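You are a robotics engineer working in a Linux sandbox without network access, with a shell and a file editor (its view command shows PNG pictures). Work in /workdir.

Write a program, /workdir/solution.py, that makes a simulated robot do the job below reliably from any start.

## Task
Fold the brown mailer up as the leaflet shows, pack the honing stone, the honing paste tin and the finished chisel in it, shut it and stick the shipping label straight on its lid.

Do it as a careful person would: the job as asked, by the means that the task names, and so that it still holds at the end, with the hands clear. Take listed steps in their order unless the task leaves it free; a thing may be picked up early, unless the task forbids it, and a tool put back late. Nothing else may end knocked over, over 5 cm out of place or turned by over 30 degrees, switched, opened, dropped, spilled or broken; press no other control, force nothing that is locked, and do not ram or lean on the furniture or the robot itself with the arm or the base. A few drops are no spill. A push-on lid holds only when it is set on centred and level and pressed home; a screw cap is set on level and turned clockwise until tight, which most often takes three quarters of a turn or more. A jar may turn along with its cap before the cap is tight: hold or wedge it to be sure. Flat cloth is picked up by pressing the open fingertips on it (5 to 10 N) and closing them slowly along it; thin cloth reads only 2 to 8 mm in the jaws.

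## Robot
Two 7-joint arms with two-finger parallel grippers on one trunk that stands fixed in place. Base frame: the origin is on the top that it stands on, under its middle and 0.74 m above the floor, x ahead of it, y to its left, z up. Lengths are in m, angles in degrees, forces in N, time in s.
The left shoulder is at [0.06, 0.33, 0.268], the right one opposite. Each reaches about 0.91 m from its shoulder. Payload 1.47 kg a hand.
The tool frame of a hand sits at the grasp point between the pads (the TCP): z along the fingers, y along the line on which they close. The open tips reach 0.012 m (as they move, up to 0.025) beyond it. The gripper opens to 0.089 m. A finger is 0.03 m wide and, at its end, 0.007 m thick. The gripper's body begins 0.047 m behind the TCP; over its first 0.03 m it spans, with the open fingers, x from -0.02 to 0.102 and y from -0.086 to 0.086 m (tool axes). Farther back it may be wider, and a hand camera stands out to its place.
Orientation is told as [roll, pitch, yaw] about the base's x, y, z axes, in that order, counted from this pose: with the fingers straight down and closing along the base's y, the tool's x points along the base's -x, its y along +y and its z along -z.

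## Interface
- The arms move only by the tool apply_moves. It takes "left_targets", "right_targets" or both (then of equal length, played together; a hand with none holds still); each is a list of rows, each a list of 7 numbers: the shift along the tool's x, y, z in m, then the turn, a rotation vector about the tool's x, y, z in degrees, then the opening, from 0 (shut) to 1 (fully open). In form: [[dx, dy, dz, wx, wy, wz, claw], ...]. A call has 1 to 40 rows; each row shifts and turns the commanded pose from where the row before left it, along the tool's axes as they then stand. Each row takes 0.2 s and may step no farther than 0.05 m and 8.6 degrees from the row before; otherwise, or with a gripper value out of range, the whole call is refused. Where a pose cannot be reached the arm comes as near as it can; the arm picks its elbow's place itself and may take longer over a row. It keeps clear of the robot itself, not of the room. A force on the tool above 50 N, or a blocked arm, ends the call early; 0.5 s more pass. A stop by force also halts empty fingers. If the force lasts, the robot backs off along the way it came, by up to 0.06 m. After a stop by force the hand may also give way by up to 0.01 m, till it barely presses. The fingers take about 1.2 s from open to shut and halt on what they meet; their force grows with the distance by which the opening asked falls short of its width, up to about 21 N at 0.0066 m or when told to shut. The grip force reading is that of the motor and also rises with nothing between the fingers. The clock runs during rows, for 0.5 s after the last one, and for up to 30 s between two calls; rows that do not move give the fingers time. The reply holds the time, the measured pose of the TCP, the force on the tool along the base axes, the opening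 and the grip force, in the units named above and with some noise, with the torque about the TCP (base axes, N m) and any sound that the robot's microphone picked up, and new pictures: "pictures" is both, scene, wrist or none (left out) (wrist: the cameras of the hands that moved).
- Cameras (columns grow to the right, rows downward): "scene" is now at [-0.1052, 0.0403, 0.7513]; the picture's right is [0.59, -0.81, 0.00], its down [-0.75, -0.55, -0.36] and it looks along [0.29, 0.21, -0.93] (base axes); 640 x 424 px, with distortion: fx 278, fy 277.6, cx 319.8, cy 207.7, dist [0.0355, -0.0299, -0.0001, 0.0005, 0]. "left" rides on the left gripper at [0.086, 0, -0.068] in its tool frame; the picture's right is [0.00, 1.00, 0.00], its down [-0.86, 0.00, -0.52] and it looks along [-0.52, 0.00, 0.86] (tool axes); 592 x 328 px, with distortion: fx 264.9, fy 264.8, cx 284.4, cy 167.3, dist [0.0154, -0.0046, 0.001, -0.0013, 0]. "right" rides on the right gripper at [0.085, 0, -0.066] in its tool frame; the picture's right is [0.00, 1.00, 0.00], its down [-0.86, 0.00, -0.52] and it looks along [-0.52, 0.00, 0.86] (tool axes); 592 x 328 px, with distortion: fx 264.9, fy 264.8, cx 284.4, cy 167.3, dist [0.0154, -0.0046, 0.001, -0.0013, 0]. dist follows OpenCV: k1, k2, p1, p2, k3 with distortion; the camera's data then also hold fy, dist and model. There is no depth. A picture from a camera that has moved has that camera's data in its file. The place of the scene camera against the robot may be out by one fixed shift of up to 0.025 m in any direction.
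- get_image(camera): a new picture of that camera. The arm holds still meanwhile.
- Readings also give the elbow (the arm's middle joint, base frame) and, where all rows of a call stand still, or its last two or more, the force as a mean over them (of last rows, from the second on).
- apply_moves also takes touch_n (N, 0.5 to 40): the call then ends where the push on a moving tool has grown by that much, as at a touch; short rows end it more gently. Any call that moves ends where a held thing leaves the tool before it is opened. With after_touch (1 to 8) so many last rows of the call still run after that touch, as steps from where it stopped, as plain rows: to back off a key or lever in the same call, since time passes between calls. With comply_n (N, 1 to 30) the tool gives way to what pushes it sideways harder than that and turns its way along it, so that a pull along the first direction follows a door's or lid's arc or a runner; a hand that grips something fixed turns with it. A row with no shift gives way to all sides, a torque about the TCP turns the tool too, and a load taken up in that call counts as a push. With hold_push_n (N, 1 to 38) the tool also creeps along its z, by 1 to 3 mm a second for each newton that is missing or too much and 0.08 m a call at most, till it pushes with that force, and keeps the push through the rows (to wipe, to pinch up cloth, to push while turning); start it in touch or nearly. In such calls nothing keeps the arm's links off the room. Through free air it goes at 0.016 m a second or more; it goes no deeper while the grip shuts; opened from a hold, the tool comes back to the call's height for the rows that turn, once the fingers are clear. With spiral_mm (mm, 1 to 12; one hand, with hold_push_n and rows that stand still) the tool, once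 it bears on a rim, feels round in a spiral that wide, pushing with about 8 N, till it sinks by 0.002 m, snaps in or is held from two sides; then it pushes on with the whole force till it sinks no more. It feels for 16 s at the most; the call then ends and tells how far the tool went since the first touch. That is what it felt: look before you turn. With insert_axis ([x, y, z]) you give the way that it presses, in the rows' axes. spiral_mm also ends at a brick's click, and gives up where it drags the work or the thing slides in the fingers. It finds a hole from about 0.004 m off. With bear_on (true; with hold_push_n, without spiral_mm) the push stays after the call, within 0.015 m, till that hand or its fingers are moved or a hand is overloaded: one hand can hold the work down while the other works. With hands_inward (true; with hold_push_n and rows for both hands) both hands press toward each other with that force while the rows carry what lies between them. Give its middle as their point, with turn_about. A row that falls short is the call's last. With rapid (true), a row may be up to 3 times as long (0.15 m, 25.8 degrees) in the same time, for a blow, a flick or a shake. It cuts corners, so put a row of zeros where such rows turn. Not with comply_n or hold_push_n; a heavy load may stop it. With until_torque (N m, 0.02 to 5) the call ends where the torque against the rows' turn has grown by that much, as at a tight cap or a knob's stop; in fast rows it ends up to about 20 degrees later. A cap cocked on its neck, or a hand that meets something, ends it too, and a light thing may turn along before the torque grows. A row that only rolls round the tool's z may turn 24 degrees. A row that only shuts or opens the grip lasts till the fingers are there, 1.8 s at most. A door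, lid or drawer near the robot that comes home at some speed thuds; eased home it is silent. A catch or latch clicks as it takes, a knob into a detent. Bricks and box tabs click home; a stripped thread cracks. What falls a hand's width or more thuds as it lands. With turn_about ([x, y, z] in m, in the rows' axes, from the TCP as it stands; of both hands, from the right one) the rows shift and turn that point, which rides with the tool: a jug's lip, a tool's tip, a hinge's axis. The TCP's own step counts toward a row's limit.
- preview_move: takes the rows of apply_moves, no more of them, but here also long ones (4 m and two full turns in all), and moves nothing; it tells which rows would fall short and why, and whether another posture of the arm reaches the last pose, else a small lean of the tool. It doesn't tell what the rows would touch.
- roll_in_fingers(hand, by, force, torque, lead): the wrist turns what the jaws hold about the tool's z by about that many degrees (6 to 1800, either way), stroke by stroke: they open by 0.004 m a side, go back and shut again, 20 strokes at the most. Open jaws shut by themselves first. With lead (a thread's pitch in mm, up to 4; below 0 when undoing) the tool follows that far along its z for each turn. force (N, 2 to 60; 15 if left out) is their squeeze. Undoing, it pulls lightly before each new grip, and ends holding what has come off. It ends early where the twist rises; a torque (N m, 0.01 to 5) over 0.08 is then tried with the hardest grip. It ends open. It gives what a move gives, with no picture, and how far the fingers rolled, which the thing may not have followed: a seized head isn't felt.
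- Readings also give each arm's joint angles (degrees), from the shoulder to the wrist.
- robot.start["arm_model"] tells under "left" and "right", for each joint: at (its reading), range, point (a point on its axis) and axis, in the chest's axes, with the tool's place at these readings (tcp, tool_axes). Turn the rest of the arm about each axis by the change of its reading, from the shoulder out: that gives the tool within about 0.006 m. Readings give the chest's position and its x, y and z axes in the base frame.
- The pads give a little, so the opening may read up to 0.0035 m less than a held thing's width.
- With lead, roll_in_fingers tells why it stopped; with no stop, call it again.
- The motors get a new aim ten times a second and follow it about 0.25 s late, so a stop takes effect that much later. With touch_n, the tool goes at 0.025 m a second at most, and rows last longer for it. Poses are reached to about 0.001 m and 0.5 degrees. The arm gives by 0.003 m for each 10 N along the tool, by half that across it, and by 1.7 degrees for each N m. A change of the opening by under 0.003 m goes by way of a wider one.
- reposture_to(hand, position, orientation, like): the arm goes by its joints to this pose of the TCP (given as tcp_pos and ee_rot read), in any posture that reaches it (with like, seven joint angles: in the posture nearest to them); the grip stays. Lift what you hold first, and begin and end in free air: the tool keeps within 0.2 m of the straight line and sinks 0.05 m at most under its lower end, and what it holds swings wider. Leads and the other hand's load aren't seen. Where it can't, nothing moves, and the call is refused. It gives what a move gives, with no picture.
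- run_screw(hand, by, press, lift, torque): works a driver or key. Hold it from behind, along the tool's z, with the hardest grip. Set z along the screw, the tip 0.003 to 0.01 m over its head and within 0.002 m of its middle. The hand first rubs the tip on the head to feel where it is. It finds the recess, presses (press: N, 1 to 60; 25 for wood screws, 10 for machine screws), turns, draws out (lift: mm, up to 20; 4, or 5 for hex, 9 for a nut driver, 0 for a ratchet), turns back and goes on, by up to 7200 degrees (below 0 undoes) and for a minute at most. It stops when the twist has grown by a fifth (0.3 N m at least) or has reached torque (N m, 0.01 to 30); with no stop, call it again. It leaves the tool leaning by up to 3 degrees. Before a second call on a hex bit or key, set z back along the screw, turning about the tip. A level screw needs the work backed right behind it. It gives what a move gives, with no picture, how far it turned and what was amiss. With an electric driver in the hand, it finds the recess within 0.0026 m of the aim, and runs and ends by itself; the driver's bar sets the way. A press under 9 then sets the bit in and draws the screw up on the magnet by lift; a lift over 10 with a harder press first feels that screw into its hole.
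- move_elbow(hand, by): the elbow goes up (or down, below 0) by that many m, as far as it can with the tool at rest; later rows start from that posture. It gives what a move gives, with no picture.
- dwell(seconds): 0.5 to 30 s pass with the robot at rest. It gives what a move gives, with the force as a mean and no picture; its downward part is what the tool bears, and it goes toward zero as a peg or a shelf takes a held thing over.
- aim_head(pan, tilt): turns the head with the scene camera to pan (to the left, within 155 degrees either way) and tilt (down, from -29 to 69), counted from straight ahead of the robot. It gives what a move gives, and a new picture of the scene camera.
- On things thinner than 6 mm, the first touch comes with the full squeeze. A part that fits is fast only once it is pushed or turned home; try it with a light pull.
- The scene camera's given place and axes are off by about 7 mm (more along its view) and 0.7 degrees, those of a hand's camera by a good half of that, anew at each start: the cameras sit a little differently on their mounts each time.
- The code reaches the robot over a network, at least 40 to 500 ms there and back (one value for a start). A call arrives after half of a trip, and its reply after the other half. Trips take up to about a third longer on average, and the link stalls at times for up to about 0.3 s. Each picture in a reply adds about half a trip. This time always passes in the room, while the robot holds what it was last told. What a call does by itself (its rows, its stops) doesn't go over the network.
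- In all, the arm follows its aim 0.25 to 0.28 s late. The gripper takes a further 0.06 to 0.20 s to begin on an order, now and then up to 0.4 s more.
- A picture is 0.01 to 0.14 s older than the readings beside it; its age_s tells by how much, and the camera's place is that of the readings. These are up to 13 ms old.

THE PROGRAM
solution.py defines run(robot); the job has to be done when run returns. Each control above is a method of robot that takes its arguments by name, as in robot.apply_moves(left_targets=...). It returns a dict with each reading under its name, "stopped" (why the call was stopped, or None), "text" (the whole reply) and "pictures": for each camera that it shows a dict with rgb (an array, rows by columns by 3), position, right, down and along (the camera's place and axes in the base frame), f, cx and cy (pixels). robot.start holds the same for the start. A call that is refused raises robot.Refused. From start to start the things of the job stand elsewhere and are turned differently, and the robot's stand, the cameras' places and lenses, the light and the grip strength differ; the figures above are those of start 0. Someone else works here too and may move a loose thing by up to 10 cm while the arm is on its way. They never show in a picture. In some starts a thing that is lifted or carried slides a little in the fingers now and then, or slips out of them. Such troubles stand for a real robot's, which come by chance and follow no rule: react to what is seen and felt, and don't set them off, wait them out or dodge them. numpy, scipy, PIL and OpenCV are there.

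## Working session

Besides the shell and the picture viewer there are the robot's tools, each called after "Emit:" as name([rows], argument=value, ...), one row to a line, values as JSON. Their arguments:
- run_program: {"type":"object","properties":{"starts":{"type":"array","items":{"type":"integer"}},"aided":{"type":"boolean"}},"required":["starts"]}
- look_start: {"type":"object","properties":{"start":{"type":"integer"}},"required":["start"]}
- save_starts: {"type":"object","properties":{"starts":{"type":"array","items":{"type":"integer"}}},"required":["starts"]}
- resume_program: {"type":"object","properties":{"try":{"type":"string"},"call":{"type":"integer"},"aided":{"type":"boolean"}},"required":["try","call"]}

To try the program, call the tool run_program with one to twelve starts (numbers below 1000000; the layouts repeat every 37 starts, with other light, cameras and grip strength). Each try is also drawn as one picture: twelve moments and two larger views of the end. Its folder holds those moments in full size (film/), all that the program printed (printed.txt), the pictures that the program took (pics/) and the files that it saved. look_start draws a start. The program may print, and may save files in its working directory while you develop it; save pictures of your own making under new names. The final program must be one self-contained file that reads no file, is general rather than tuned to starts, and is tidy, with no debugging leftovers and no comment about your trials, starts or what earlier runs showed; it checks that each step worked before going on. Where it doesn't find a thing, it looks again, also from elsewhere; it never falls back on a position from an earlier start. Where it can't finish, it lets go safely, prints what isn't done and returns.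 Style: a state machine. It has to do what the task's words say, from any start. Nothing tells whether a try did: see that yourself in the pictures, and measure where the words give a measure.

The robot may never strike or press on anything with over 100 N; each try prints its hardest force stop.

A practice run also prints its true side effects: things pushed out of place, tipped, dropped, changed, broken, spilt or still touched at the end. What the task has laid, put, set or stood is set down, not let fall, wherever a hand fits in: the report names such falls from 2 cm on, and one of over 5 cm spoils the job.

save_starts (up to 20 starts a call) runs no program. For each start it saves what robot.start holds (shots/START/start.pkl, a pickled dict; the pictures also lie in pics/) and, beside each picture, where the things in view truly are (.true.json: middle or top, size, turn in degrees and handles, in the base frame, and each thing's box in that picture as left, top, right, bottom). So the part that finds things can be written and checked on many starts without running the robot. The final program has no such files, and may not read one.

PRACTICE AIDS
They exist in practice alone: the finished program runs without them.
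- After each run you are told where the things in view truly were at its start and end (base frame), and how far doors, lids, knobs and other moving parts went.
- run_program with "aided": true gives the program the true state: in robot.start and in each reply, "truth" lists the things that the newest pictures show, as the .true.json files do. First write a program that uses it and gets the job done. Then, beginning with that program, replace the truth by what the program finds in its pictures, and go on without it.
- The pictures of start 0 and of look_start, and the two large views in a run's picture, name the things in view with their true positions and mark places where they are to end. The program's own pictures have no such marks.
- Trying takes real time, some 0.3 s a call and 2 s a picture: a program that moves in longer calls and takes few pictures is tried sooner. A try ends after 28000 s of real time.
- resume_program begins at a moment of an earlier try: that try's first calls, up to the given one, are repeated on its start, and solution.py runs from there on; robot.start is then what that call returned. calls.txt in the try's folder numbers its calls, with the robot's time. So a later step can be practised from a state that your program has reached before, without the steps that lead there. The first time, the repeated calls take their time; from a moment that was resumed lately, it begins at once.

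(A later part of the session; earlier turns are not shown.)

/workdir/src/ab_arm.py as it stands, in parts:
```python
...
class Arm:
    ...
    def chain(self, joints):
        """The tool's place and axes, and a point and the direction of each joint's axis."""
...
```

```bash
cd /workdir; cat src/i_seeing.py src/k_job.py dev.py
```

```text
# ---------------------------------------------------------------- looking

SURVEY_VIEWS = (-25, 0.36, 40), (100, 0.36, 25), (40, 0.3, 25)      # bearing, distance and slant, for the left hand
ENOUGH = {STONE: 0.35, TIN: 0.35, CHISEL: 0.3, "feeder": 0.65, "label": 0.6}        # of a thing must be seen to count


class Seeing:
    """Keeps what is known of the table up to date."""

    def snap(self, *names):
        """New pictures of these cameras."""
        hulls = {hand: np.c_[centres[0], radii] for hand in HANDS for centres, radii in [self.rig.balls(hand)]}
        return [Picture(self.cameras[name], self.rig.call("get_image", camera=name)["pictures"][name],
                        np.vstack([FEET_BALLS] + [hulls[hand][HAND_BALLS * (hand == name):] for hand in HANDS])) for name in names]

    def snap_from(self, hand, waypoint):
        """As a list, the hand's picture from there; none if it cannot get there."""
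        try:
            self.go(hand, waypoint)
        except NoWay:
            return []
        return self.snap(hand)

    def tour(self, near):
        """Pictures from one place after another, all over the table; first of the part near that y."""
        for y in sorted(np.linspace(self.table[1] + 0.15, self.table[2] - 0.15, 5), key=lambda y: abs(y - near)):
            hand = near_hand(y)
            self.stand_by(other(hand))
            self.let_go(hand)
            for x, bearing, slant in ((0.24, 0, 30), (0.15, 70, 30)):
                yield self.snap_from(hand, view(vec(x, y, 0), bearing * side_of(hand), 0.4, slant)) + self.snap("scene")

    def survey(self):
        """Finds the flat blank, fits the cameras to it, finds everything else and plans the work."""
        self.cameras = {"scene": Camera((0.015, 0.015, 0.017), 0.7)} | {hand: Camera((0.003, 0.003, 0.005), 0.4) for hand in HANDS}
        self.rig.call("aim_head", pan=0, tilt=69)
        for hand in sorted(HANDS, key=lambda hand: -side_of(hand) * self.rig.pose(hand)[0][1]):
            self.go(hand, parked(hand))
        pictures = self.snap("scene", *HANDS)
        if self.tries["survey",] > 1:
            pictures += [picture for more in self.tour(0) for picture in more[:-1]]
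        box = rough_blank(pictures)
        for hand in HANDS:
            for bearing, distance, slant in SURVEY_VIEWS:
                pictures += self.snap_from(hand, view(box.at(-0.04, 0), bearing * side_of(hand), distance, slant))
            self.go(hand, parked(hand))
        box, support = calibrated_blank(box, pictures)
        if support < 0.15:
            raise Failed("the mailer was not found")
        self.box, self.table = box, table_bounds(pictures, box)
        self.rig.edge = self.table[0]
        for name in (*ITEMS, "feeder"):
            self.search(name, pictures)
        self.plan_places()

    def look(self, expected=None):
        """Sees how the mailer stands, after work that should have brought the expected folds."""
        expected, before, pictures = expected or {}, self.box, self.snap("scene", *HANDS)
        box, support = track_mailer(before.folded(self.settled), expected, self.settled.keys() - expected.keys(), pictures)
        if support < 0.03:
            self.box = before.folded(expected)
            raise Failed("the mailer is not seen as it should be")
        self.box = box
        if box.folds["lid"] < 30:
            for name in [*self.items, *self.packed]:
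                self.spot(name, pictures, doubtful=True)
        self.note_obstacles()
        pressing = any(self.holds(hand, kind) for hand in HANDS for kind in ("base", "flat side", "side top"))
        if pressing and np.linalg.norm(box.at(0, 0.1) - before.at(0, 0.1)) + 0.002 * abs(box.facing - before.facing) > 0.025:
            raise Failed("the mailer has moved under the holding hand")
        return box

    def search_mailer(self):
        """Looks for a mailer that is not where it was, all over the table."""
        pictures = self.snap("scene", *HANDS)
        for more in self.tour(self.box.centre[1]):
            pictures = pictures[:3] + more
            pose = best_pose(*template(self.box, pictures[0].eye - self.box.centre),
                             [(picture, picture.evidence("card")) for picture in pictures], (0.28, 0, 0), (0.2, 0.5, 60), 0.04)[0]
            box, support = track_mailer(self.box.moved(pose[:2], pose[2]), {}, self.settled, pictures)
            if support > 0.1:
                self.box = box
                return
        raise Failed("the mailer was not found")

    def on_table(self, place):
        return -0.08 < place[0] < self.table[0] + 0.01 and self.table[1] - 0.02 < place[1] < self.table[2] + 0.02

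    def spot(self, name, pictures, doubtful=False):
        """Notes where an item or the feeder is, if the pictures show it; from doubtful ones, only if it has moved."""
        if name == "feeder":
            pose, share = locate(name, pictures, LABEL_HEIGHT, lambda place: self.on_table(place) and trunk_gap(place) > 0.03)
            if share > ENOUGH[name]:
                self.label = self.feeder = vec(*pose[:2], LABEL_HEIGHT), pose[2]
            return share > ENOUGH[name]
        known = self.items.get(name)
        pose, share = locate(name, pictures, CARD / 2, self.on_table, known and (*known.centre[:2], known.facing))
        if share < ENOUGH[name] + 0.15 * doubtful:
            return False
        centre = vec(*pose[:2], 0)
        item = Item(name, centre + CARD * UP * (np.linalg.norm(self.box.points() - centre, axis=1).min() < 0.016), pose[2])
        if all(self.is_rolled(side) for side in SIDES) and (np.abs(self.box.local(centre)[:2]) < (0.055, 0.095)).all():
            if not doubtful:
                self.packed[name] = self.box.local(centre)
                self.items.pop(name, None)
        elif not (doubtful and known and np.linalg.norm(item.centre - known.centre) < 0.015):
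            self.items[name] = item
            self.packed.pop(name, None)
        return True

    def search(self, name, pictures=None):
        """Looks for an item or the feeder in these pictures or in new ones, then from all over the table."""
        near = self.items[name].centre[1] if name in self.items else 0.3 if name == "feeder" else self.box.centre[1] - 0.1
        if not (pictures and self.spot(name, pictures) or self.spot(name, self.snap("scene", *HANDS))
                or any(self.spot(name, more) for more in self.tour(near))):
            raise Failed("the " + ("label" if name == "feeder" else name) + " was not found")
        self.note_obstacles()

    def find(self, name, hand):
        """Looks at an item or the feeder from where that hand is. Tells whether it was seen from there."""
        seen = self.spot(name, self.snap(hand))
        if not seen:
            self.search(name)
        self.note_obstacles()
        return seen

    def slip(self, name, hand, place, rotation, pictures):
        """How far a thing that should be at that place and rotation in a hand's frame has slid between the pads: a
        shift and a turn about the TCP, in that frame; and whether it is seen there at all."""
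        position, axes = self.rig.pose(hand)

        def parts(values):
            swing = turn(EY, values[2]) @ turn(EX, values[3] * (name == "label"))
            return likeness(name, pictures, position + axes @ (swing @ place + vec(values[0], 0, values[1])), axes @ swing @ rotation)

        doubts = vec(0.02, 0.008 if name == "label" else 0.003, 15, 15)
        most = parts(np.zeros(4))[..., 1].sum()
        values = climb(lambda values: parts(values)[..., 0].sum() / most - 0.05 * ((values / doubts) ** 2).sum(), np.zeros(4), doubts / 4)
        found = parts(values).sum(1)
        return vec(values[0], 0, values[1]), values[2], (found[:, 0] / found[:, 1]).max() > 0.25

    def spot_laid_label(self):
        """Notes where the label lies on the lid, if it is seen there."""
        pose, share = locate("label", self.snap("scene", *HANDS), LID_TOP, lambda place: np.linalg.norm((place[:2] - self.box.centre[:2])) < 0.13)
        if share > ENOUGH["label"]:
            self.label = vec(*pose[:2], LID_TOP), self.box.facing + wrap(pose[2] - self.box.facing, 90)
        return share > ENOUGH["label"]


# ---------------------------------------------------------------- the job

MOST_TRIES = 4                      # at any one step


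class Job(Handling, Seeing, Room, Folding, Packing, Labelling):
    """A state machine: what is seen and felt of the mailer and the things decides the next step."""

    def __init__(self, robot):
        self.rig = Rig(robot)
        self.box = self.label = self.feeder = self.taken = None
        self.table = vec(0.5, -0.8, 0.8)    # its front edge, right end and left end
        self.items, self.packed = {}, {}    # things on the table; places of those in the tray
        self.busy, self.cameras, self.places, self.settled, self.tries, self.costs = {}, {}, {}, {}, {}, {}
        self.label_state = "on its feeder"

    def begin(self, name):
        pass

    def stages_left(self):
        """The stages from the one that is due on. What is folded tells how far the work has come."""
        folds, stages = self.box.folds, list(STAGES)
        ears = np.array([[folds[name, side] >= EAR_SET for name in ("front ear", "back ear")] for side in SIDES])
        if all(self.is_rolled(side) for side in SIDES):
            done = [True] * 6 + [folds["wing", 1] >= WING_SET, folds["wing", -1] >= WING_SET, folds["tuck"] >= 38]
        elif any(self.is_rolled(side) for side in SIDES):
            done = [True] * 5
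        else:
            done = [*(ears.any() | (vec(folds["back"], folds["front"], folds["back"]) > (12, 78, 45))), *ears.all(1)]
        return stages[-1:] if folds["lid"] >= 80 else stages[(done + [False]).index(False):]

    def next_step(self):
        """The step that is due, with its arguments, or None when the job is done."""
        if not self.places:
            return (self.survey,)
        for name in ITEMS:
            if name not in self.items and name not in self.packed:
                return self.search, name
        folds, stages = self.box.folds, self.stages_left()
        if len(stages) > 1 and not any(self.holds(hand, "side wall") for hand in HANDS):
            name = self.in_the_way(stages)
            if name:
                return self.shift_aside, name
        stage = stages[0]
        if stage == "lift":
            return (self.raise_front_wall if folds["front"] < 35 else self.start_back_wall,)
        if stage in ("front", "back"):
            return (self.crease_front_wall if stage == "front" else self.raise_back_wall,)
        if stage == "sides":
            first = self.places[stage][1]
            return self.fold_side, -first if self.is_rolled(first) else first
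        if stage == "tuck":
            return (self.fold_tuck,)
        if stage != "finish":
            return self.fold_ears if stage[0] == "ears" else self.fold_wing, stage[1]
        if folds["lid"] < 80 and self.label_state != "in hand":
            for name in ITEMS:
                if name not in self.packed:
                    blocked = name == CHISEL and self.packed[STONE][0] > -0.034 and self.tries.get(("push_stone_back",), 0) < 2
                    return (self.push_stone_back,) if blocked else (self.pack, name)
            return (self.shut,)
        step = {"on its feeder": self.take_label, "in hand": self.lay_label, "laid": self.press_label}.get(self.label_state)
        return step and (step,)

    def run(self):
        while step := self.next_step():
            name = (step[0].__name__, *step[1:])
            self.tries[name] = self.tries.get(name, 0) + 1
            if self.tries[name] > MOST_TRIES:
                print("gave up at the step:", *name)
                break
            self.begin(name)
            if not self.attempt(*step):
                self.recover()
        if self.label_state == "in hand":
            self.attempt(self.return_label)
        self.free_hands()
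        for part in self.undone():
            print("not done:", part)

    def attempt(self, action, *arguments):
        try:
            action(*arguments)
        except (Failed, self.rig.robot.Refused) as trouble:
            print("trouble:", trouble)
            for hand in HANDS:
                self.rig.resync(hand)
            return False
        return True

    def free_hands(self):
        """Each hand lets go, the one that holds the work last, and gets out of the way."""
        for hand in list(reversed(self.busy)):
            if self.busy[hand][0] in ITEMS:
                self.attempt(self.put_back, hand)
            self.attempt(self.let_go, hand)
        for hand in [hand for hand in HANDS if not self.attempt(self.stand_by, hand)]:
            self.attempt(self.stand_by, hand)

    def recover(self):
        self.free_hands()
        if self.places and not self.attempt(self.look):
            self.attempt(self.search_mailer)

    def undone(self):
        """What the task asks for and is not so."""
        if not self.places:
            return ["everything"]
        done = {"folding the mailer up": len(self.stages_left()) == 1}
        done |= {"packing the " + name: name in self.packed for name in ITEMS}
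        done |= {"shutting the lid": self.box.folds["lid"] >= 80, "sticking the label on": self.label_state == "pressed",
                 "getting the label straight": self.label_state != "pressed" or abs(self.label[1] - self.box.facing) < 8}
        return [part for part in done if not done[part]]


def run(robot):
    Job(robot).run()
"""dev harness: loads src/*.py into one namespace, adds logging + truth"""
import sys, glob, time, pickle, os
for f in sorted(glob.glob('/workdir/src/*.py')): exec(compile(open(f).read(),f,'exec'),globals())
np.set_printoptions(precision=4,suppress=True,linewidth=220)
TRUTH={};REC=[]
class Spy:
    def __init__(s,robot):
        s._r=robot;REC.append(('start',{},{a:b for a,b in robot.start.items() if a not in('pictures','truth','text')}));s.start=robot.start;s.Refused=robot.Refused;s.n=0;s.take(robot.start);s.quiet=False
    def take(s,rep):
        for t in rep.get('truth') or []: TRUTH[t['name'].replace('brown mailer ','')]=t
    def __getattr__(s,name):
        f=getattr(s._r,name)
        def g(**k):
            s.n+=1;rep=f(**k);s.take(rep);REC.append((name,k,{a:b for a,b in rep.items() if a not in('pictures','truth','text')}));pickle.dump(REC,open('rec.pkl','wb'))
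            fr=sys._getframe(1);names=[]
            while fr:
                if fr.f_code.co_name not in('call','play','together','move','shift','run','<lambda>','<module>','g') and ('/workdir' in fr.f_code.co_filename or 'solution' in fr.f_code.co_filename): names.append(f'{fr.f_code.co_name}:{fr.f_lineno}')
                fr=fr.f_back
            hs=[h for h in HANDS if h+'_targets' in k or k.get('hand')==h or np.linalg.norm(rep.get(h+'_wrist_force',0))>2.5]
            extra=[l for l in rep['text'].split('\n') if not l.startswith(('left_','right_','time_s','chest','head','left joints','right joints','truth'))]
            ex=' | '.join(extra).replace("the force on the tool changed by as much as was asked; the commanded pose now lies on the row's line, as far along as the tool got",'touch')[:230]
            o=f"#{s.n} {rep.get('time_s',0):.0f}s {'<'.join(names[:2])} {name if name!='apply_moves' else ''}"
            for h in hs: o+=f" {h[0]}{np.round(np.array(rep[h+'_tcp_pos'])*1e3,1)} F={rep[h+'_wrist_force']} w={rep[h+'_gripper_width']*1e3:.1f}"+(f" T={rep[h+'_ft_torque']} q={np.round(rep[h+'_joint angles']).astype(int)}" if VERB[0] else '')+(f" ELBOW{rep[h+'_elbow'][2]:.2f}" if rep[h+'_elbow'][2]<0.3 else '')
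            if rep.get('truth'):
                T=rep['truth'];o+=' '+str({SHORT(t['name']):t['now'] for t in T if 'now' in t and abs(t['now'])>0.9})+str([(t['centre'],t['yaw'],t['tilt']) for t in T if t['name']=='brown mailer'])
            print(o,ex);return rep
        return g
VERB=[0]
def SHORT(n): return n.replace('brown mailer ','').replace('right ','+').replace('left ','-').replace(' wall','')
def log(): sys.stdout=open('log.txt','w',buffering=1)
def true_box():
    t=TRUTH['brown mailer'];R=turn(UP,t['yaw']-90);return vec(t['centre'][0],t['centre'][1],0),R[:,0],R[:,1]
def start_no(): return int(os.getcwd().split('start')[-1].split('_')[0].split('/')[0])
def ang(n): return TRUTH[n]['now']
TNAME={'front':'front wall','back':'back wall','lid':'lid','tuck':'tuck flap'}
for _s,_n in((1,'right'),(-1,'left')):
    for _k,_v in(('front ear','front ear'),('back ear','back ear'),('outer','outer wall'),('top','wall top'),('inner','inner wall'),('wing','lid wing')): TNAME[_k,_s]=_n+' '+_v
def true_mailer(things,old=None):
    T={t['name'].replace('brown mailer ',''):t for t in things}
    b=T.get('brown mailer')
    folds=dict(old.folds) if old else {}
    for k,v in TNAME.items():
        if v in T: folds[k]=T[v]['now']
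    if b is None and old is None: return None
    x0=[*b['centre'][:2],b['yaw']-90] if b else [*old.centre[:2],old.facing]
    def res(p):
        m=Mailer(p[:2],p[2],folds);o=[(p[0]-x0[0])*(1 if b else .01),(p[1]-x0[1])*(1 if b else .01),(p[2]-x0[2])*(.001 if b else 1e-5)]
        for k,v in TNAME.items():
            if v in T:
                R,sh=m.frame(PANELS[k][0]);out=R@PANELS[k][2];d=vec(*T[v]['pivot'])-(R@PANELS[k][1]+sh)
                if PANELS[k][0]=='base' or k[0] in('top','inner'): o+=list(d[:2])
                else: ax=np.cross(out,R[:,2]);o+=list((d-ax*(d@ax))[:2]*0.5)
        return o
    p=optimize.least_squares(res,x0,x_scale=[.001,.001,.3]).x
    return Mailer(p[:2],p[2],folds)
EDGE=[.405,.432,.48,.489,.426,.399,.372,.48,.354,.474,.489,.387,.435,.48,.381,.372,.435,.354,.399,.351,.411,.387,.381,.489,.432,.375,.36,.432,.369,.423,.441,.429,.351,.471,.432,.408,.42]
EDGE=[v+.006 for v in EDGE];EDGE[26]=.312
YMIN=[.72-.005*v for v in (226,255,277,213,232,305,305,228,242,274,265,262,226,305,305,228,305,232,270,320,300,320,230,305,305,305,232,262,222,305,262,222,305,228,228,262,228)]
def table_of(n): n%=37;return vec(EDGE[n],YMIN[n]+.01,YMIN[n]+1.2)
def item_of(t): return Item(t['name'],(t['centre'][0],t['centre'][1],max(0,t['centre'][2]-SIZES[t['name']][2]/2-.0005)),t['yaw'])
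class Saving:
    def begin(s,name):
        n=s.rig.robot.n+getattr(s,'n0',0);print('STEP',name,'after call',n)
        d={k:v for k,v in s.__dict__.items() if k not in('rig',)};d['_rig']=(s.rig.aim,s.rig.grip,s.rig.loaded,s.rig.load,{k:v for k,v in s.rig.reply.items() if k!='pictures'})
        d['tries']={**s.tries,name:s.tries[name]-1};d['n0']=n
        try: os.makedirs('states',exist_ok=True);pickle.dump(d,open(f'states/{n}.pkl','wb'))
        except Exception as e: print('nosave',e)
    @classmethod
    def load(c,robot,run,n):
        s=c.__new__(c);d=pickle.load(open(f'/workdir/runs/{run}/states/{n}.pkl','rb'));rg=d.pop('_rig');robot.start={**rg[4],**robot.start}
        s.__dict__.update(d);s.rig=Rig(robot);s.rig.edge=s.table[0] if s.table is not None else .5;s.rig.aim,s.rig.grip,s.rig.loaded,s.rig.load=rg[:4]
        if s.box: s.note_obstacles()
        return s
def sn(n): return n if isinstance(n,str) else ('+' if n[1]>0 else '-')+''.join(w[0] for w in n[0].split())
def diff(box,true,lim=3):
    d=true.local(box.centre)*1e3
    return f'({d[0]:4.1f},{d[1]:4.1f},{box.facing-true.facing:4.1f}) '+' '.join(f'{sn(n)}:{box.folds[n]:.0f}/{true.folds[n]:.0f}' for n in NAMES[1:] if abs(box.folds[n]-true.folds[n])>lim)
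class Checked(Saving,Job):
    """the real program; logs how far what it sees is from the truth, if there is any"""
    note=('survey',);things=()
    def snap(s,*names):
        P=[];s.things=[];s.group=getattr(s,'group',0)+1
        for c in names:
            P+=Job.snap(s,c);th=s.rig.reply.get('truth') or [];s.things+=th
            SHOTS.append((s.rig.robot.n,c,{k:v for k,v in s.rig.reply.items() if k not in('pictures','truth','text')},th,s.note,s.group))
        pickle.dump(SHOTS,open('shots.pkl','wb'));return P
    def look(s,expected=None):
        s.note=('look',s.box.centre,s.box.facing,s.box.folds,expected,dict(s.busy),dict(s.settled));t=time.process_time()
        try: return Job.look(s,expected)
        finally:
            print('LOOK',s.group,f'{time.process_time()-t:.1f}s',diff(s.box,true_mailer(s.things,s.box),4) if s.things else np.r_[s.box.centre[:2],s.box.facing],{sn(n):round(s.box.folds[n]) for n in expected or {}});s.note=('other',)
    def spot(s,name,pictures,doubtful=False):
        old=s.items.get(name);ok=Job.spot(s,name,pictures,doubtful);t={t['name']:t for t in s.things}.get('shipping label' if name=='feeder' else name)
        if not doubtful or s.items.get(name) is not old:
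            c,f=s.feeder if name=='feeder' and ok else (s.items[name].centre,s.items[name].facing) if name in s.items else (s.box.at(*s.packed[name]),0) if name in s.packed else (vec(0,0,0),0)
            print('SPOT',s.group,name,ok,'doubtful'*doubtful,'packed'*(name in s.packed),c.round(3),round(f),t and ('err',((c-t['centre'])*1e3).round(0),round(wrap(f-t['yaw']+90*(name=='feeder'),180)),t['tilt']))
        return ok
    def slip(s,name,hand,place,rotation,pictures):
        r=Job.slip(s,name,hand,place,rotation,pictures);t={t['name']:t for t in s.things}.get('shipping label' if name=='label' else name);p,R=s.rig.pose(hand)
        print('SLIP',s.group,name,(r[0]*1e3).round(1),round(r[1],1),r[2],t and ('true',(((t['centre']-p)@R-place-(name!='label')*rotation@vec(0,0,t['size'][2]/2))*1e3).round(1),t['tilt'],t['yaw']));return r
    def spot_laid_label(s):
        ok=Job.spot_laid_label(s);t={t['name']:t for t in s.things}.get('shipping label')
        print('LABEL',ok,(s.box.local(s.label[0])*1e3).round(0),round(s.label[1]-s.box.facing,1),t and ('true',(s.box.local(vec(*t['centre']))*1e3).round(0),round(t['yaw']-90-s.box.facing),t['tilt'],t['foot_top_z']));return ok
    def plan_places(s):
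        pickle.dump({k:c.__dict__ for k,c in s.cameras.items()},open('cams.pkl','wb'));print('TABLE',s.table,diff(s.box,true_mailer(s.things,s.box)) if s.things else '')
        pickle.dump((s.box.centre,s.box.facing,s.table,s.feeder,{k:(v.centre,v.facing) for k,v in s.items.items()}),open('layout.pkl','wb'))
        t=time.process_time();Job.plan_places(s);print('PLAN',round(time.process_time()-t,1),s.front_side,s.base_lean,s.label_side,plan_text(s))
    def attempt(s,action,*a):
        def act(*a):
            try: action(*a)
            except Failed:
                import traceback;print('WHERE',[f'{f.name}:{f.lineno}' for f in traceback.extract_tb(sys.exc_info()[2])][1:],getattr(s.rig,'why',''));s.rig.why='';raise
        return Job.attempt(s,act,*a)
    @classmethod
    def drive(c,robot):
        log()
        if robot.start['time_s']>1:
            import json;run,n=json.load(open('/workdir/resume.json'))[str(start_no())];print('RESUMED',run,n);c.load(Spy(robot),run,n).run()
        else: c(Spy(robot)).run()
    def run(s):
        try: Job.run(s)
        finally:
            L=open('log.txt').read().split('\n');sys.__stdout__.write(f"calls {s.rig.robot.n} cpu {time.process_time():.0f} "+' | '.join(l[:70] for l in L if l.startswith(('trouble','not done','gave up')))[:400]+'\n')
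SHOTS=[]
def plan_text(s): return ' '.join(f"{k[:2] if isinstance(k,str) else k[0][0]}({v[0].centre[0]:.2f},{v[0].centre[1]:.2f},{v[0].facing:.0f},s{v[1]},{s.costs[k]:.2f})" for k,v in s.places.items())
for _c in (Mailer,Item,Rig,Arm,Camera): _c.__module__='dev'
```

```bash
cd /workdir; cat src/g_pack.py src/h_label.py
```

```text
# ---------------------------------------------------------------- packing and shutting

SIZES = {STONE: (0.1, 0.028, 0.017), TIN: (0.051, 0.051, 0.018), CHISEL: (0.17, 0.024, 0.02)}
BERTHS = {STONE: (0.004, -0.044), TIN: (-0.031, 0.032), CHISEL: (0.008, 0.0)}       # where their middles are set down
HANDLE = 0.025                      # from the chisel's middle back to where its handle is held
TIP_HEIGHT = 0.007                  # of the fingertips over the foot of what they hold


class Item:
    """One of the things to pack: the middle of its foot, and the heading of its length (the chisel's blade)."""

    def __init__(self, name, centre, facing):
        self.name, self.centre, self.facing = name, vec(*centre), facing
        self.along, (self.length, self.width, self.height) = level(facing), SIZES[name]

    def points(self):
        rim = [self.width / 2 * level(a) for a in range(0, 360, 45)] if self.name == TIN else [
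            x * self.length * self.along + y * self.width * np.cross(UP, self.along)
            for x in np.linspace(-0.5, 0.5, 9) for y in (-0.5, 0.5)]
        return self.centre + rim + self.height * UP

    def grip(self, camera, lean, spare=0.0):
        """A hand on it, with its camera toward that heading and leaning that way."""
        spot = self.centre - HANDLE * self.along * (self.name == CHISEL) - 0.008 * sin(lean) * level(camera)
        tip = spot + max(TIP_HEIGHT, 0.004 + 0.015 * sin(abs(lean))) * UP
        place, axes, snug = tip_at(tip, tool_axes(level(camera), level(camera), lean), self.width / SPAN)
        return place, axes, snug + spare

    def swing_to(self, moved_item):
        """The turn that tells this item from itself after a small move."""
        return 0.0 if self.name == TIN else wrap(moved_item.facing - self.facing, 180 if self.name == STONE else 360)

    def cameras(self):
        return range(0, 360, 30) if self.name == TIN else (self.facing, self.facing + 180)


def crossing(hand, item):
    """The cost of reaching over to the other arm's side."""
    return 0.7 * max(0, -side_of(hand) * item.centre[1])


def berthed(box, name, facing):
    return Item(name, box.at(*BERTHS[name], CARD), box.facing + facing)


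class Packing:
    """Puts the three things into the tray and shuts the lid."""

    def grip_costs(self, hand, waypoints, name, others=()):
        """How awkward each of these grips on that item is, among the rest."""
        about = self.rig.surroundings(self.feeder_points(), column(*SHOULDER[other(hand)][:2], 0.12, 0.45), *others)
        costs = np.min([self.awkwardness(hand, waypoints, about, 0.01, swivel)[0] + 0.002 * abs(swivel) for swivel in (0, 25, -25)], 0)
        rest = spatial.cKDTree(np.vstack([TRUNK] + [item.points() for item in self.items.values() if item.name != name]))
        fingers = hand_points(waypoints[0][2])[::3]
        return costs + [40 * max(0, 0.005 - rest.query(place + fingers @ axes.T)[0].min()) for place, axes, _ in waypoints]

    def plan_packing(self, item):
        """The ways to take an item straight to its berth, the best first: cost, hand, both grips and the berth."""
        box, lean, options = self.box, 10 * (item.name == TIN), []
        for camera in item.cameras():
            for facing in (90, -90) if item.name == STONE else (90,):
                goal = berthed(box, item.name, facing)
                laid = box.facing if item.name == TIN else goal.facing + camera - item.facing
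                options.append((item.grip(camera, lean, 0.28), goal.grip(laid, lean, 0.1), goal))
        plans = []
        for hand in HANDS:
            costs = self.grip_costs(hand, [option[0] for option in options], item.name, [box.points()])
            costs += self.awkwardness(hand, [option[1] for option in options], spatial.cKDTree(TRUNK), 0.004)[0]
            plans += [(cost + crossing(hand, item), hand, *option) for cost, option in zip(costs, options)]
        return sorted((plan for plan in plans if plan[0] < 0.5 + 0.3 * self.tries["pack", item.name]), key=lambda plan: plan[0])

    def plan_shifting(self, item):
        """The same for taking it to a place where it is out of the way and easy to take up again."""
        options = [(camera, lean) for camera in item.cameras() for lean in (0, 15, -15, 28, -30, -45)]
        depots, trunk, plans = self.depots(item), self.rig.surroundings(), []
        if not depots:
            raise Failed("there is no free place for the " + item.name)
        again = np.min([self.awkwardness(hand, [depot.grip(depot.facing + way, 0, 0.28) for depot in depots], trunk, 0.02)[0]
                        + [crossing(hand, depot) for depot in depots] for hand in HANDS for way in (0, 180)], axis=0)
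        for hand in HANDS:
            costs = self.grip_costs(hand, [item.grip(*option, 0.28) for option in options], item.name, [self.standing_points()])
            costs += [0.004 * abs(lean) + crossing(hand, item) for _, lean in options]
            for choice in np.argsort(costs)[:2]:
                camera, lean = options[choice]
                laid = [depot.grip(depot.facing + camera - item.facing, lean, 0.15) for depot in depots]
                total = costs[choice] + again + self.awkwardness(hand, laid, trunk, 0.02)[0]
                total += [0.3 * np.linalg.norm(depot.centre - item.centre) + crossing(hand, depot) for depot in depots]
                plans.append((total.min(), hand, item.grip(camera, lean, 0.28), laid[total.argmin()], depots[total.argmin()]))
        return sorted(plans, key=lambda plan: plan[0])

    def hover(self, plans):
        """Brings a hand over an item by the first of these plans that has a free way, and gives that plan."""
        for plan in plans[:4]:
            _, hand, grip, *_ = plan
            self.stand_by(other(hand))
            try:
                self.reach(hand, "air", [moved(grip, 0.045 * UP), grip], back=0.03)
                return plan
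            except NoWay:
                continue
        raise NoWay("no hand gets at an item")

    def take(self, name, planner):
        """Takes an item up, following it if it is moved meanwhile. Gives the hand, and where hand and item are to go."""
        rig, hidden = self.rig, False
        for _ in range(6):
            if name not in self.items:
                break
            item = self.items[name]
            _, hand, (place, axes, grip), laid, goal = self.hover(planner(item))
            hidden = not hidden and not self.find(name, hand)       # one that shows only from afar is next taken by that
            if hidden or name not in self.items:
                continue
            seen = self.items[name]
            if np.linalg.norm(seen.centre - item.centre) > 0.015 or abs(item.swing_to(seen)) > 12:
                continue
            place, axes = turned((place + seen.centre - item.centre, axes), seen.centre, turn(UP, item.swing_to(seen)))
            rig.move(hand, [(place + 0.024 * UP, axes)])
            if not rig.move(hand, [(place,)], step=0.005, touch_n=4):
                self.engage(hand, "air", grip, 0.05)
                rig.set_grip(hand, 0)
                if 0.012 < rig.width(hand) < item.width + 0.007:
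                    self.engage(hand, name, grip, 0.05)
                    rig.load[hand] = (seen.points() - seen.height / 2 * UP - place) @ axes
                    self.taken = (place, axes, grip), self.items.pop(name)
                    self.note_obstacles()
                    rig.shift(hand, 0.035 * UP, carrying=True)
                    return hand, laid, goal
            self.let_go(hand)
            self.find(name, hand)
        raise Failed("the " + name + " could not be taken up")

    def lower(self, hand, height):
        """Lowers what a hand carries toward that height of the TCP. Tells how far above it something stopped it."""
        rig = self.rig
        for _ in range(2):
            left = rig.aim[hand][0][2] - height
            if left > 0.004:
                rig.shift(hand, -(left + 0.004) * UP, step=0.005, touch_n=4, carrying=True)
        return rig.pose(hand)[0][2] - height

    def set_down(self, hand, waypoint, goal):
        """From right above: sets the item down at goal, allowing for how it has slid in the fingers."""
        rig, (place, axes, grip), ((taken_at, taken_axes, _), item) = self.rig, waypoint, self.taken
        shift, _, seen = self.slip(item.name, hand, (item.centre - taken_at) @ taken_axes, taken_axes.T @ turn(UP, item.facing), self.snap(hand))
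        if seen and abs(shift[0]) > 0.004:
            rig.shift(hand, -(axes @ shift) * vec(1, 1, 0), carrying=True)
        above = rig.aim[hand]
        if self.lower(hand, place[2]) > 0.025:
            rig.move(hand, [above], carrying=True)
            raise Failed("the " + item.name + " met something on its way down")
        rig.set_grip(hand, grip)
        rig.load[hand] = np.zeros((0, 3))
        self.engage(hand, "air", back=0.02)
        self.items[goal.name] = goal
        rig.shift(hand, 0.04 * UP, step=0.02)

    def put_back(self, hand):
        """Sets what a hand still carries down where it came from, or else right below."""
        waypoint, item = self.taken
        if self.rig.width(hand) > 0.01:
            try:
                self.go(hand, (waypoint[0] + 0.035 * UP, waypoint[1], 0), [waypoint], carrying=True)
                self.set_down(hand, waypoint, item)
            except Failed:
                if self.rig.width(hand) > 0.01 and self.holds(hand, item.name):
                    self.lower(hand, waypoint[0][2])

    def shift_aside(self, name):
        hand, laid, goal = self.take(name, self.plan_shifting)
        self.go(hand, (laid[0] + 0.035 * UP, laid[1], 0), [laid], carrying=True)
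        self.set_down(hand, laid, goal)
        self.find(name, hand)

    def pack(self, name):
        rig = self.rig
        self.bring("finish")
        self.stand_by(*self.busy)
        try:
            hand, (place, axes, grip), goal = self.take(name, self.plan_packing)
        except NoWay:
            return self.shift_aside(name)
        forward = (0.04 - BERTHS[name][0]) * self.box.x
        self.go(hand, (place + forward + 0.085 * UP, axes, 0), [(place,)], carrying=True)
        rig.move(hand, [(place + 0.08 * UP,)], step=0.03, carrying=True)
        self.set_down(hand, (place, axes, grip), goal)
        rig.move(hand, [(place + forward + 0.08 * UP,)])
        self.find(name, hand)
        return self.look()

    def push_stone_back(self):
        """Makes room for the chisel."""
        rig, box = self.rig, self.box
        hand = next(iter(self.busy), near_hand(box.centre[1]))
        y, axes = self.packed[STONE][1] + 0.004, tool_axes(box.x)
        self.stand_by(other(hand))
        self.reach(hand, "air", [tip_at(box.at(x, y, z), axes, 0.3) for x, z in ((0.039, 0.09), (-0.014, 0.01))], back=0.02)
        rig.move(hand, [tip_at(box.at(0.039, y, 0.03), axes, 0.3)])
        rig.move(hand, [tip_at(box.at(x, y, 0.01), axes, 0.3) for x in (0.039, -0.014)], step=0.012)
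        rig.move(hand, [tip_at(box.at(x, y, z), axes, 0.3) for x, z in ((-0.005, 0.012), (0.035, 0.09))])
        self.find(STONE, hand)

    def shut(self):
        """One fingertip leads the tuck down behind the front wall; the other comes to bear on the lid and takes it home."""
        if self.box.folds["lid"] < 10:
            self.bring("finish")
        rig, side = self.rig, self.places["finish"][1]
        hand, stop = near_hand(side), near_hand(-side)
        self.stand_by(hand, stop)
        box = self.look()
        way = lowering_path(box, side)
        self.reach(hand, "tuck", [*way, on_lid(box, side, 0, 12, 0.65)])
        rig.move(hand, way, step=0.025)
        lowered = {"back": 86, "lid": max(38, box.folds["lid"] + 12), "tuck": 76}
        box = self.look(lowered)
        self.reach(stop, "back wall", [backstop(box, -side, 0.02), backstop(box, -side, 0)], back=0.08)
        self.engage(hand, "tuck")
        rig.move(stop, [backstop(box, -side, 0)], step=0.006)
        box = self.look()
        for spare in (0.004, 0.007, 0.01):
            way = entering_path(box.folded(lowered), side, spare)
            rig.move(hand, way[1 if spare < 0.005 else 8:11], step=0.02)
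            if not rig.move(hand, way[11:], step=0.01, touch_n=8):
                break
        else:
            rig.move(hand, way[10::-1] + lowering_path(box, side)[:1], step=0.02)
            raise Failed("the tuck met the front wall")
        rig.move(hand, [on_lid(box, side, *at) for at in keyframes([(20, 28, 0.47), (18, 18, 0.65), (10, 14, 0.65)], 7)], step=0.01)
        rig.move(hand, [on_lid(box, side, -4, 12, 0.65)], step=0.004, touch_n=14)
        self.let_go(hand)
        rig.move(stop, [backstop(box, -side, 0.015)])
        self.box = box.folded(SHUT)
        self.stand_by(stop, hand)
        self.look({name: SHUT[name] for name in ("back", "lid", "tuck")})


# ---------------------------------------------------------------- the label

BEND = LABEL / 6                    # from the label's middle to where its gripped end bends
BITE = 0.0183                       # from there to the fingertips
CORNER = 0.042                      # from its middle line to the fingers' middle
LABEL_SPOT = (-0.003, 0.025)        # where its middle belongs on the lid
LID_TOP = 0.0645


def on_label(label, side, pitch, roll=0.0, grip=0.0, out=0.0):
    """The hand of that side at a corner of the label's free end. The label is given by its middle and heading."""
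    centre, ahead = label[0], level(label[1])
    aside = side * np.cross(UP, ahead)
    tip = centre + BEND * ahead + CORNER * aside + arc(ahead, pitch, BITE + out) + 0.0008 * UP
    return turned(tip_at(tip, tool_axes(aside, ahead, 90 - pitch), grip), centre + BEND * aside, turn(side * ahead, roll))


def laying_path(box, side):
    """The label's far edge meets the lid first; then the rest is lowered on to it."""
    edge = box.at(LABEL_SPOT[0] - LABEL / 2, LABEL_SPOT[1] + side * CORNER, LID_TOP + 0.001)
    return [tip_at(edge + arc(box.x, chord, reach), tool_axes(side * box.y, box.x, 90 - pitch), 0) for chord, pitch, reach in
            keyframes([(76, 70, 0.085), (55, 58, 0.085), (32, 48, 0.0842), (8.3, 40, 0.0816)], 16)]


def regripped(waypoint, shift, swing):
    """That waypoint for a hand in which the label has slid by shift and turned by swing."""
    axes = waypoint[1] @ turn(EY, -swing)
    return waypoint[0] - axes @ shift, axes, waypoint[2]


def off_label(box, side):
    return moved(laying_path(box, side)[-1], 0.032 * box.x + 0.008 * UP)[:2] + (0.08,)


def on_laid_label(box, side):
    """The hand of that side, as it keeps the label down while the other one lets go."""
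    return tip_at(box.at(LABEL_SPOT[0] - 0.017, LABEL_SPOT[1] + 0.005 * side, LID_TOP),
                  tool_axes(side * box.y, side * box.y - 0.6 * box.x, 15), 0)


class Labelling:
    """Takes the label off its feeder and sticks it on the lid."""

    def take_label(self):
        """Peels it from one corner."""
        rig, side = self.rig, self.label_side
        hand = near_hand(side)
        self.stand_by(other(hand))
        self.let_go(hand)
        before = self.feeder
        self.go(hand, view(before[0], before[1], 0.2, 45))
        if not self.find("feeder", hand) or np.linalg.norm(self.feeder[0] - before[0]) > 0.03:
            raise Failed("the label was not where it had been")
        label = self.feeder
        place, axes, grip = on_label(label, side, 5, grip=0.2, out=0.035)
        self.reach(hand, "label", [(place + 0.025 * UP + 0.01 * level(label[1]), axes, grip), on_label(label, side, 22, 18)], 0.2)
        if rig.move(hand, [(place - 0.003 * UP,), on_label(label, side, 5, grip=0.2)], step=0.005, touch_n=7):
            raise Failed("a finger met the feeder")
        rig.set_grip(hand, 0)
        rig.move(hand, [on_label(label, side, *at) for at in ((12, 4), (18, 10), (22, 18))] + STILL, swing=3)
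        place, axes, _ = on_label(label, side, 25)
        if rig.move(hand, [(place + 0.025 * UP, axes)], step=0.004, touch_n=8):
            rig.move(hand, [on_label(label, side, 5)], step=0.01)
            raise Failed("the label would not peel")
        del self.busy[hand]
        self.label_state = "in hand"
        rig.move(hand, [(place + 0.12 * UP, on_label(label, side, 45)[1])], step=0.02)
        rig.load[hand] = np.array([(x, 0, z) for x in (-0.08, -0.04, 0) for z in (0.06, 0.1)])

    def return_label(self):
        """Lays a label that cannot be used back on its feeder."""
        hand, laid = near_hand(self.label_side), on_label(self.feeder, self.label_side, 25)
        self.stand_by(other(hand))
        self.go(hand, moved(laid, 0.06 * UP), [laid])
        self.rig.move(hand, [moved(laid, 0.004 * UP)], step=0.01, touch_n=6)
        self.engage(hand, "label", 0.1, 0.05)
        self.label_state = "on its feeder"

    def lay_label(self):
        rig, side = self.rig, self.label_side
        hand, helper = near_hand(side), near_hand(-side)
        self.stand_by(helper)
        box = self.look()
        way = laying_path(box, side) + [off_label(box, side)]
        self.go(hand, moved(way[0], 0.03 * UP), way)
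        shift, swing, seen = self.slip("label", hand, vec(-CORNER, 0, tip_reach(0) + BITE + BEND), turn(EX, 90), self.snap("scene", helper))
        if seen and (np.linalg.norm(shift) > 0.004 or abs(swing) > 3):
            way = [regripped(pose, shift, swing) for pose in way]
        rig.check(hand, way)
        self.engage(hand, "label", 0.08, 0.04)
        self.label_state = "laid"
        rig.move(hand, way[:1] + STILL * 2, step=0.005)
        rig.move(hand, way[1:-1], step=0.008)
        rig.load[hand] = np.zeros((0, 3))
        try:
            self.hold_down(helper, "label", on_laid_label(box, -side), 12)
        except NoWay:
            pass
        rig.set_grip(hand, 0.08)
        rig.move(hand, way[-1:], step=0.004)
        self.engage(hand, "air")
        self.let_go(hand, helper)

    def press_label(self):
        """Dabs it all over, so that no part of it can be pushed into a fold."""
        rig, hand = self.rig, near_hand(-self.label_side)
        self.stand_by(other(hand), hand)
        box = self.look()
        if not self.spot_laid_label():
            self.label_state = "on its feeder"
            raise Failed("the label is not on the lid")
        axes, rows = tool_axes(box.x), (-1, 0, 1)
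        spots = [self.label[0] * vec(1, 1, 0) + LABEL / 3 * (row * box.x + place * (1 - 2 * (row % 2)) * box.y) + LID_TOP * UP
                 for row in rows for place in rows]
        self.reach(hand, "label", [tip_at(spot + 0.02 * UP, axes, 0) for spot in spots])
        for spot in spots:
            rig.move(hand, [(rig.aim[hand][0] + 0.012 * UP,), tip_at(spot + 0.007 * UP, axes, 0)])
            rig.shift(hand, -0.017 * UP, step=0.003, touch_n=9)
        self.stand_by(hand)
        self.look()
        if not self.spot_laid_label():
            raise Failed("the label did not stay on the lid")
        self.label_state = "pressed"
```

```bash
cd /workdir; cat tools/fake.py | head -80; ls runs | tail -14; for s in 8 12 1 11; do tail -n 3 runs/070_start$s/log.txt | cut -c1-200; done
```

```text
"""kinematic stand-in for the robot: checks routes and plans on all layouts"""
import sys;sys.path.insert(0,'/workdir');sys.path.insert(0,'/workdir/tools')
import os;os.environ['OMP_NUM_THREADS']='1';os.environ['OPENBLAS_NUM_THREADS']='1'
from dev import *
import json,traceback
def truth(s):
    T={}
    for f in sorted(glob.glob(f'/workdir/shots/{s}/pics/*.true.json')):
        d=json.load(open(f))
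        for t in (d if isinstance(d,list) else d.get('things',d)): T[t['name']]=t
    T.setdefault(TIN,dict(name=TIN,centre=(.3,-.55,.009),yaw=0));T.setdefault(CHISEL,dict(name=CHISEL,centre=(.3,-.55,.009),yaw=0))
    return T
LAB={1:(.15,.5,0),2:(.1,.55,10),7:(.2,.55,-10),8:(.08,.52,0),34:(.1,.55,20)}
class Fake:
    def __init__(s,n):
        s.start=pickle.load(open(f'/workdir/shots/{n}/start.pkl','rb'));s.arm={h:Arm(h,s.start) for h in HANDS};s.q={h:np.radians(s.start[h+'_joint angles']) for h in HANDS}
        s.cmd={h:tuple(a[0] for a in s.arm[h].chain(s.q[h][None])[:2]) for h in HANDS};s.w={h:.089 for h in HANDS};s.t=0;s.n=0;s.start={**s.start,**s.rep(),'pictures':None};s.worst=[1,1]
    def rep(s,stopped=None):
        r={'stopped':stopped,'text':''};s.n+=1
        for h in HANDS:
            p,R=s.cmd[h];r.update({h+'_tcp_pos':p,h+'_ee_rot':Rotation.from_matrix(R@HOME_AXES.T).as_euler('xyz',degrees=True),h+'_gripper_width':s.w[h],h+'_wrist_force':[0,0,0],h+'_joint angles':np.degrees(s.q[h])})
        return r
    def apply_moves(s,**k):
        names=[];fr=sys._getframe(1);L={}
        while fr: names.append(fr.f_code.co_name);L[names[-1]]=fr.f_locals;fr=fr.f_back
        part=1;stop=None
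        if 'touch_n' in k:
            if 'press' in names: part=.6
            elif 'pry' in names: part=.8 if 'floor' not in L['pry'] else 0.01
            elif 'press_label' in names: part=.7
            elif 'set_down' in names: part=.93
        for h in HANDS:
            rows=k.get(h+'_targets')
            if not rows: continue
            s.t+=.2*len(rows)*(1 if 'touch_n' not in k else 1.5)/(2 if len(k.get(other(h)+'_targets',[])) else 1)+.8
            if part<1: rows=rows[:int(len(rows)*part)];stop='changed by as much as was asked'
            P=[];p,R=s.cmd[h]
            for r in rows:
                assert np.linalg.norm(r[:3])<=.05 and np.linalg.norm(r[3:6])<=8.6 and 0<=r[6]<=1,(r,names)
                p=p+R@r[:3];R=R@Rotation.from_rotvec(np.radians(r[3:6])).as_matrix();P.append((p,R));s.w[h]=max(r[6]*SPAN,.003)
                if r[6]==0 and 'take' in names: s.w[h]=SIZES[L['take']['name']][1]
            if P: s.q[h]=s.arm[h].follow(s.q[h][None],P)[0][0,-1];s.cmd[h]=P[-1]
        return s.rep(stop)
    Refused=KeyError
    def move_elbow(s,hand,by):
        q=s.arm[hand].natural(s.cmd[hand][0][None],s.cmd[hand][1][None])[0][0];print('   elbow',np.degrees(s.q[hand]).round(),np.degrees(q).round());s.q[hand]=q;s.t+=2;return s.rep()
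    def reposture_to(s,hand,position,orientation,like):
        q=np.radians(like);s.t+=.6+np.abs(np.degrees(q-s.q[hand])).max()/45;s.q[hand]=q;s.cmd[hand]=(vec(*position),Rotation.from_euler('xyz',orientation,degrees=True).as_matrix()@HOME_AXES);s.swings=getattr(s,'swings',0)+1;return s.rep()
Fake.__module__="fake"
class Dry(Job):
    MOST_TRIES=3
    def begin(s,name):
        s.steps.append(name);s.tries[name]-=1;pickle.dump(s,open(f'/tmp/fake_{s.n}.pkl','wb'));s.tries[name]+=1
    def look(s,expected=None):
        if expected: s.box=s.box.folded(expected)
        s.note_obstacles();return s.box
    def snap(s,*n): return []
    def slip(s,*a): return vec(0,0,0),0,True
    def find(s,name,hand):
        if name in s.packed: s.packed[name]=vec(-.043,-.04,0)
        if name in s.items and s.is_rolled(1) and (np.abs(s.box.local(s.items[name].centre)[:2])<(.055,.095)).all(): s.packed[name]=s.box.local(s.items.pop(name).centre)
        s.note_obstacles();return True
    def spot_laid_label(s): s.label=(s.box.at(*LABEL_SPOT,LID_TOP),s.box.facing);return True
    def attempt(s,action,*a):
        try: action(*a);return True
        except Failed as e: print('   ',s.n,s.steps[-1],e,[f.name+':'+str(f.lineno) for f in traceback.extract_tb(sys.exc_info()[2])][1:4],getattr(s.rig,'why',''));raise SystemExit
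    def survey(s):
        T=truth(s.n);rig=s.rig;s.table=table_of(s.n);rig.edge=s.table[0];b=T['brown mailer'];s.box=Mailer(b['centre'],b['yaw']-90);s.items={k:item_of(T[k]) for k in ITEMS}
        t=T.get('shipping label');s.label=s.feeder=(vec(*t['centre']),t['yaw']-90) if t else (vec(*LAB[s.n][:2],.075),LAB[s.n][2])
        rig.keep_off(np.array([(x,y,.09) for x in np.arange(0,.5,.04) for y in np.arange(-.8,.8,.04)]))
        for hand in sorted(HANDS,key=lambda h:-side_of(h)*rig.pose(h)[0][1]): rig.travel(hand,parked(hand))
        for hand in HANDS:
            k=side_of(hand);c=s.box.at(-.04,0)
            for b,d,sl in ((-25,.36,40),(100,.36,25),(40,.3,25)):
                try: rig.travel(hand,view(c,b*k,d,sl))
                except Failed as e: print('view',s.n,hand,b)
            s.go(hand,parked(hand))
        s.stand_by(*HANDS)
        t=time.process_time();import hashlib;key='/tmp/plan_%d_%s.pkl'%(s.n,hashlib.md5((open('/workdir/src/f_room.py').read()+open('/workdir/src/c_paths.py').read()+open('/workdir/src/ab_arm.py').read()).encode()).hexdigest())
        if os.path.exists(key): s.__dict__.update(pickle.load(open(key,'rb')))
069_start5
069_start8
070_start1
070_start11
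070_start12
070_start13
070_start17
070_start2
070_start20
070_start28
070_start32
070_start34
070_start6
070_start8
SPOT 7 finished chisel True   [ 0.196 -0.114  0.   ] 175 ('err', array([ -0.,   4., -10.]), 1, 0)
SPOT 7 feeder True   [0.085 0.523 0.075] 20 ('err', array([-0., -0.,  0.]), 1, 0)
TABLE [ 0.364 -0.38   0.8  ] ( 0.2, 0.6,-0.0) 
SPOT 7 finished chisel True   [ 0.353 -0.15   0.   ] 275 ('err', array([ -2.,  -0., -10.]), 0, 0)
SPOT 7 feeder True   [0.256 0.52  0.075] 28 None
TABLE [ 0.42  -0.428  0.748] (-1.2,-0.0,-0.1) 
SPOT 7 finished chisel True   [ 0.166 -0.134  0.   ] 13 ('err', array([  0.,   3., -10.]), 0, 0)
SPOT 7 feeder True   [0.156 0.505 0.075] 29 None
TABLE [ 0.412 -0.428  0.748] (-0.8, 0.2,-0.0) 
SPOT 7 finished chisel True   [ 0.057 -0.226  0.   ] 178 ('err', array([ -2.,  -0., -10.]), -2, 0)
SPOT 7 feeder True   [0.013 0.494 0.075] 31 ('err', array([-1., -1.,  0.]), 2, 0)
TABLE [ 0.36  -0.396  0.8  ] (-1.6, 0.1, 0.0) 
```

```bash
cd /workdir; cat tools/sub.py; cp -r src /tmp/src_070; cat > /tmp/e1.py <<'EOF'
import sys;sys.path.insert(0,'/workdir/tools')
from sub import sub
sub('ab_arm','''    apart = np.linalg.norm(first[0][..., :, None, :] - second[0][..., None, :, :], axis=-1)
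    return (apart - first[1][:, None] - second[1]).min((-2, -1))''','''    (a, radii), (b, other_radii) = first, second
    squares = (a * a).sum(-1)[..., :, None] + (b * b).sum(-1)[..., None, :] - 2 * a @ np.swapaxes(b, -1, -2)
    return (np.sqrt(np.abs(squares)) - radii[:, None] - other_radii).min((-2, -1))''')
sub('ab_arm','''        self.crosses = np.array([np.cross(np.eye(3), axis) for axis in self.directions])
''','''        self.twists = [np.vstack([np.c_[np.cross(np.eye(3), axis), np.cross(point, axis)], np.zeros(4)])
                       for point, axis in zip(self.points, self.directions)]
''')
sub('ab_arm','''        change = (joints - self.zero)[..., None, None]
        turns = np.eye(3) + np.sin(change) * self.crosses + (1 - np.cos(change)) * (self.crosses @ self.crosses)
        points, directions = np.empty((2, len(joints), 7, 3))
        rotation, shift = np.eye(3), 0
        for k in range(7):
            points[:, k], directions[:, k] = rotation @ self.points[k] + shift, rotation @ self.directions[k]
            rotation = rotation @ turns[:, k]
            shift = points[:, k] - rotation @ self.points[k]
        return rotation @ self.tcp + shift, rotation @ self.axes, points, directions
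''','''        changes = (joints - self.zero).T[..., None]
        sines, versines = np.repeat([np.sin(changes), 1 - np.cos(changes)], 3, axis=2)
        frames, points, directions = np.tile(np.eye(3, 4), (len(joints), 1)), [], []
        for point, direction, twist, sine, versine in zip(self.points, self.directions, self.twists, sines, versines):
            points.append(frames[:, :3] @ point + frames[:, 3])
            directions.append(frames[:, :3] @ direction)
            swung = frames @ twist
            frames = frames + sine * swung + versine * (swung @ twist)
        points, directions = np.reshape([points, directions], (2, 7, -1, 3)).swapaxes(1, 2)
        return (frames[:, :3] @ self.tcp + frames[:, 3]).reshape(-1, 3), (frames[:, :3] @ self.axes).reshape(-1, 3, 3), points, directions
''')
EOF
python /tmp/e1.py; cat > /tmp/t1.py <<'EOF'
import sys;sys.path.insert(0,'/workdir');sys.path.insert(0,'/workdir/tools')
from plan import *
old={}
for f in sorted(glob.glob('/tmp/src_070/a*.py')): exec(open(f).read(),old)
st=R(0).start;a=Arm('left',st);b=old['Arm']('left',st)
for N in (1,5,540):
    q=np.random.randn(N,7);print([np.abs(x-y).max() for x,y in zip(a.chain(q),b.chain(q))])
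    for o in (a,b):
        t=time.process_time();[o.chain(q) for _ in range(200)];print(N,(time.process_time()-t)*5,'ms')
EOF
python /tmp/t1.py
```

```text
def sub(f,a,b,n=1):
    f='/workdir/'+f
    s=open(f).read(); assert a in s,(f,a); open(f,'w').write(s.replace(a,b) if n==0 else s.replace(a,b,n))
[np.float64(0.0), np.float64(0.0), np.float64(0.0), np.float64(0.0)]
1 0.20682755499999983 ms
1 0.24216732500000004 ms
[np.float64(0.0), np.float64(0.0), np.float64(0.0), np.float64(0.0)]
5 0.30229527000000034 ms
5 0.3009582749999995 ms
[np.float64(0.0), np.float64(0.0), np.float64(0.0), np.float64(0.0)]
540 5.41549058 ms
540 4.06414984 msTraceback (most recent call last):
  File "/tmp/e1.py", line 3, in <module>
    sub('ab_arm','''    apart = np.linalg.norm(first[0][..., :, None, :] - second[0][..., None, :, :], axis=-1)
    ~~~^^^^^^^^^^^^^^^^^^^^^^^^^^^^^^^^^^^^^^^^^^^^^^^^^^^^^^^^^^^^^^^^^^^^^^^^^^^^^^^^^^^^^^^^^^^^^^^^^^^^^^^^
        return (apart - first[1][:, None] - second[1]).min((-2, -1))''','''    (a, radii), (b, other_radii) = first, second
        ^^^^^^^^^^^^^^^^^^^^^^^^^^^^^^^^^^^^^^^^^^^^^^^^^^^^^^^^^^^^^^^^^^^^^^^^^^^^^^^^^^^^^^^^^^^^^^^^^^^^^^^^^^^^^^^^^^^
        squares = (a * a).sum(-1)[..., :, None] + (b * b).sum(-1)[..., None, :] - 2 * a @ np.swapaxes(b, -1, -2)
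        ^^^^^^^^^^^^^^^^^^^^^^^^^^^^^^^^^^^^^^^^^^^^^^^^^^^^^^^^^^^^^^^^^^^^^^^^^^^^^^^^^^^^^^^^^^^^^^^^^^^^^^^^
        return (np.sqrt(np.abs(squares)) - radii[:, None] - other_radii).min((-2, -1))''')
        ^^^^^^^^^^^^^^^^^^^^^^^^^^^^^^^^^^^^^^^^^^^^^^^^^^^^^^^^^^^^^^^^^^^^^^^^^^^^^^^^^^
  File "/workdir/tools/sub.py", line 3, in sub
    s=open(f).read(); assert a in s,(f,a); open(f,'w').write(s.replace(a,b) if n==0 else s.replace(a,b,n))
      ~~~~^^^
FileNotFoundError: [Errno 2] No such file or directory: '/workdir/ab_arm'
```

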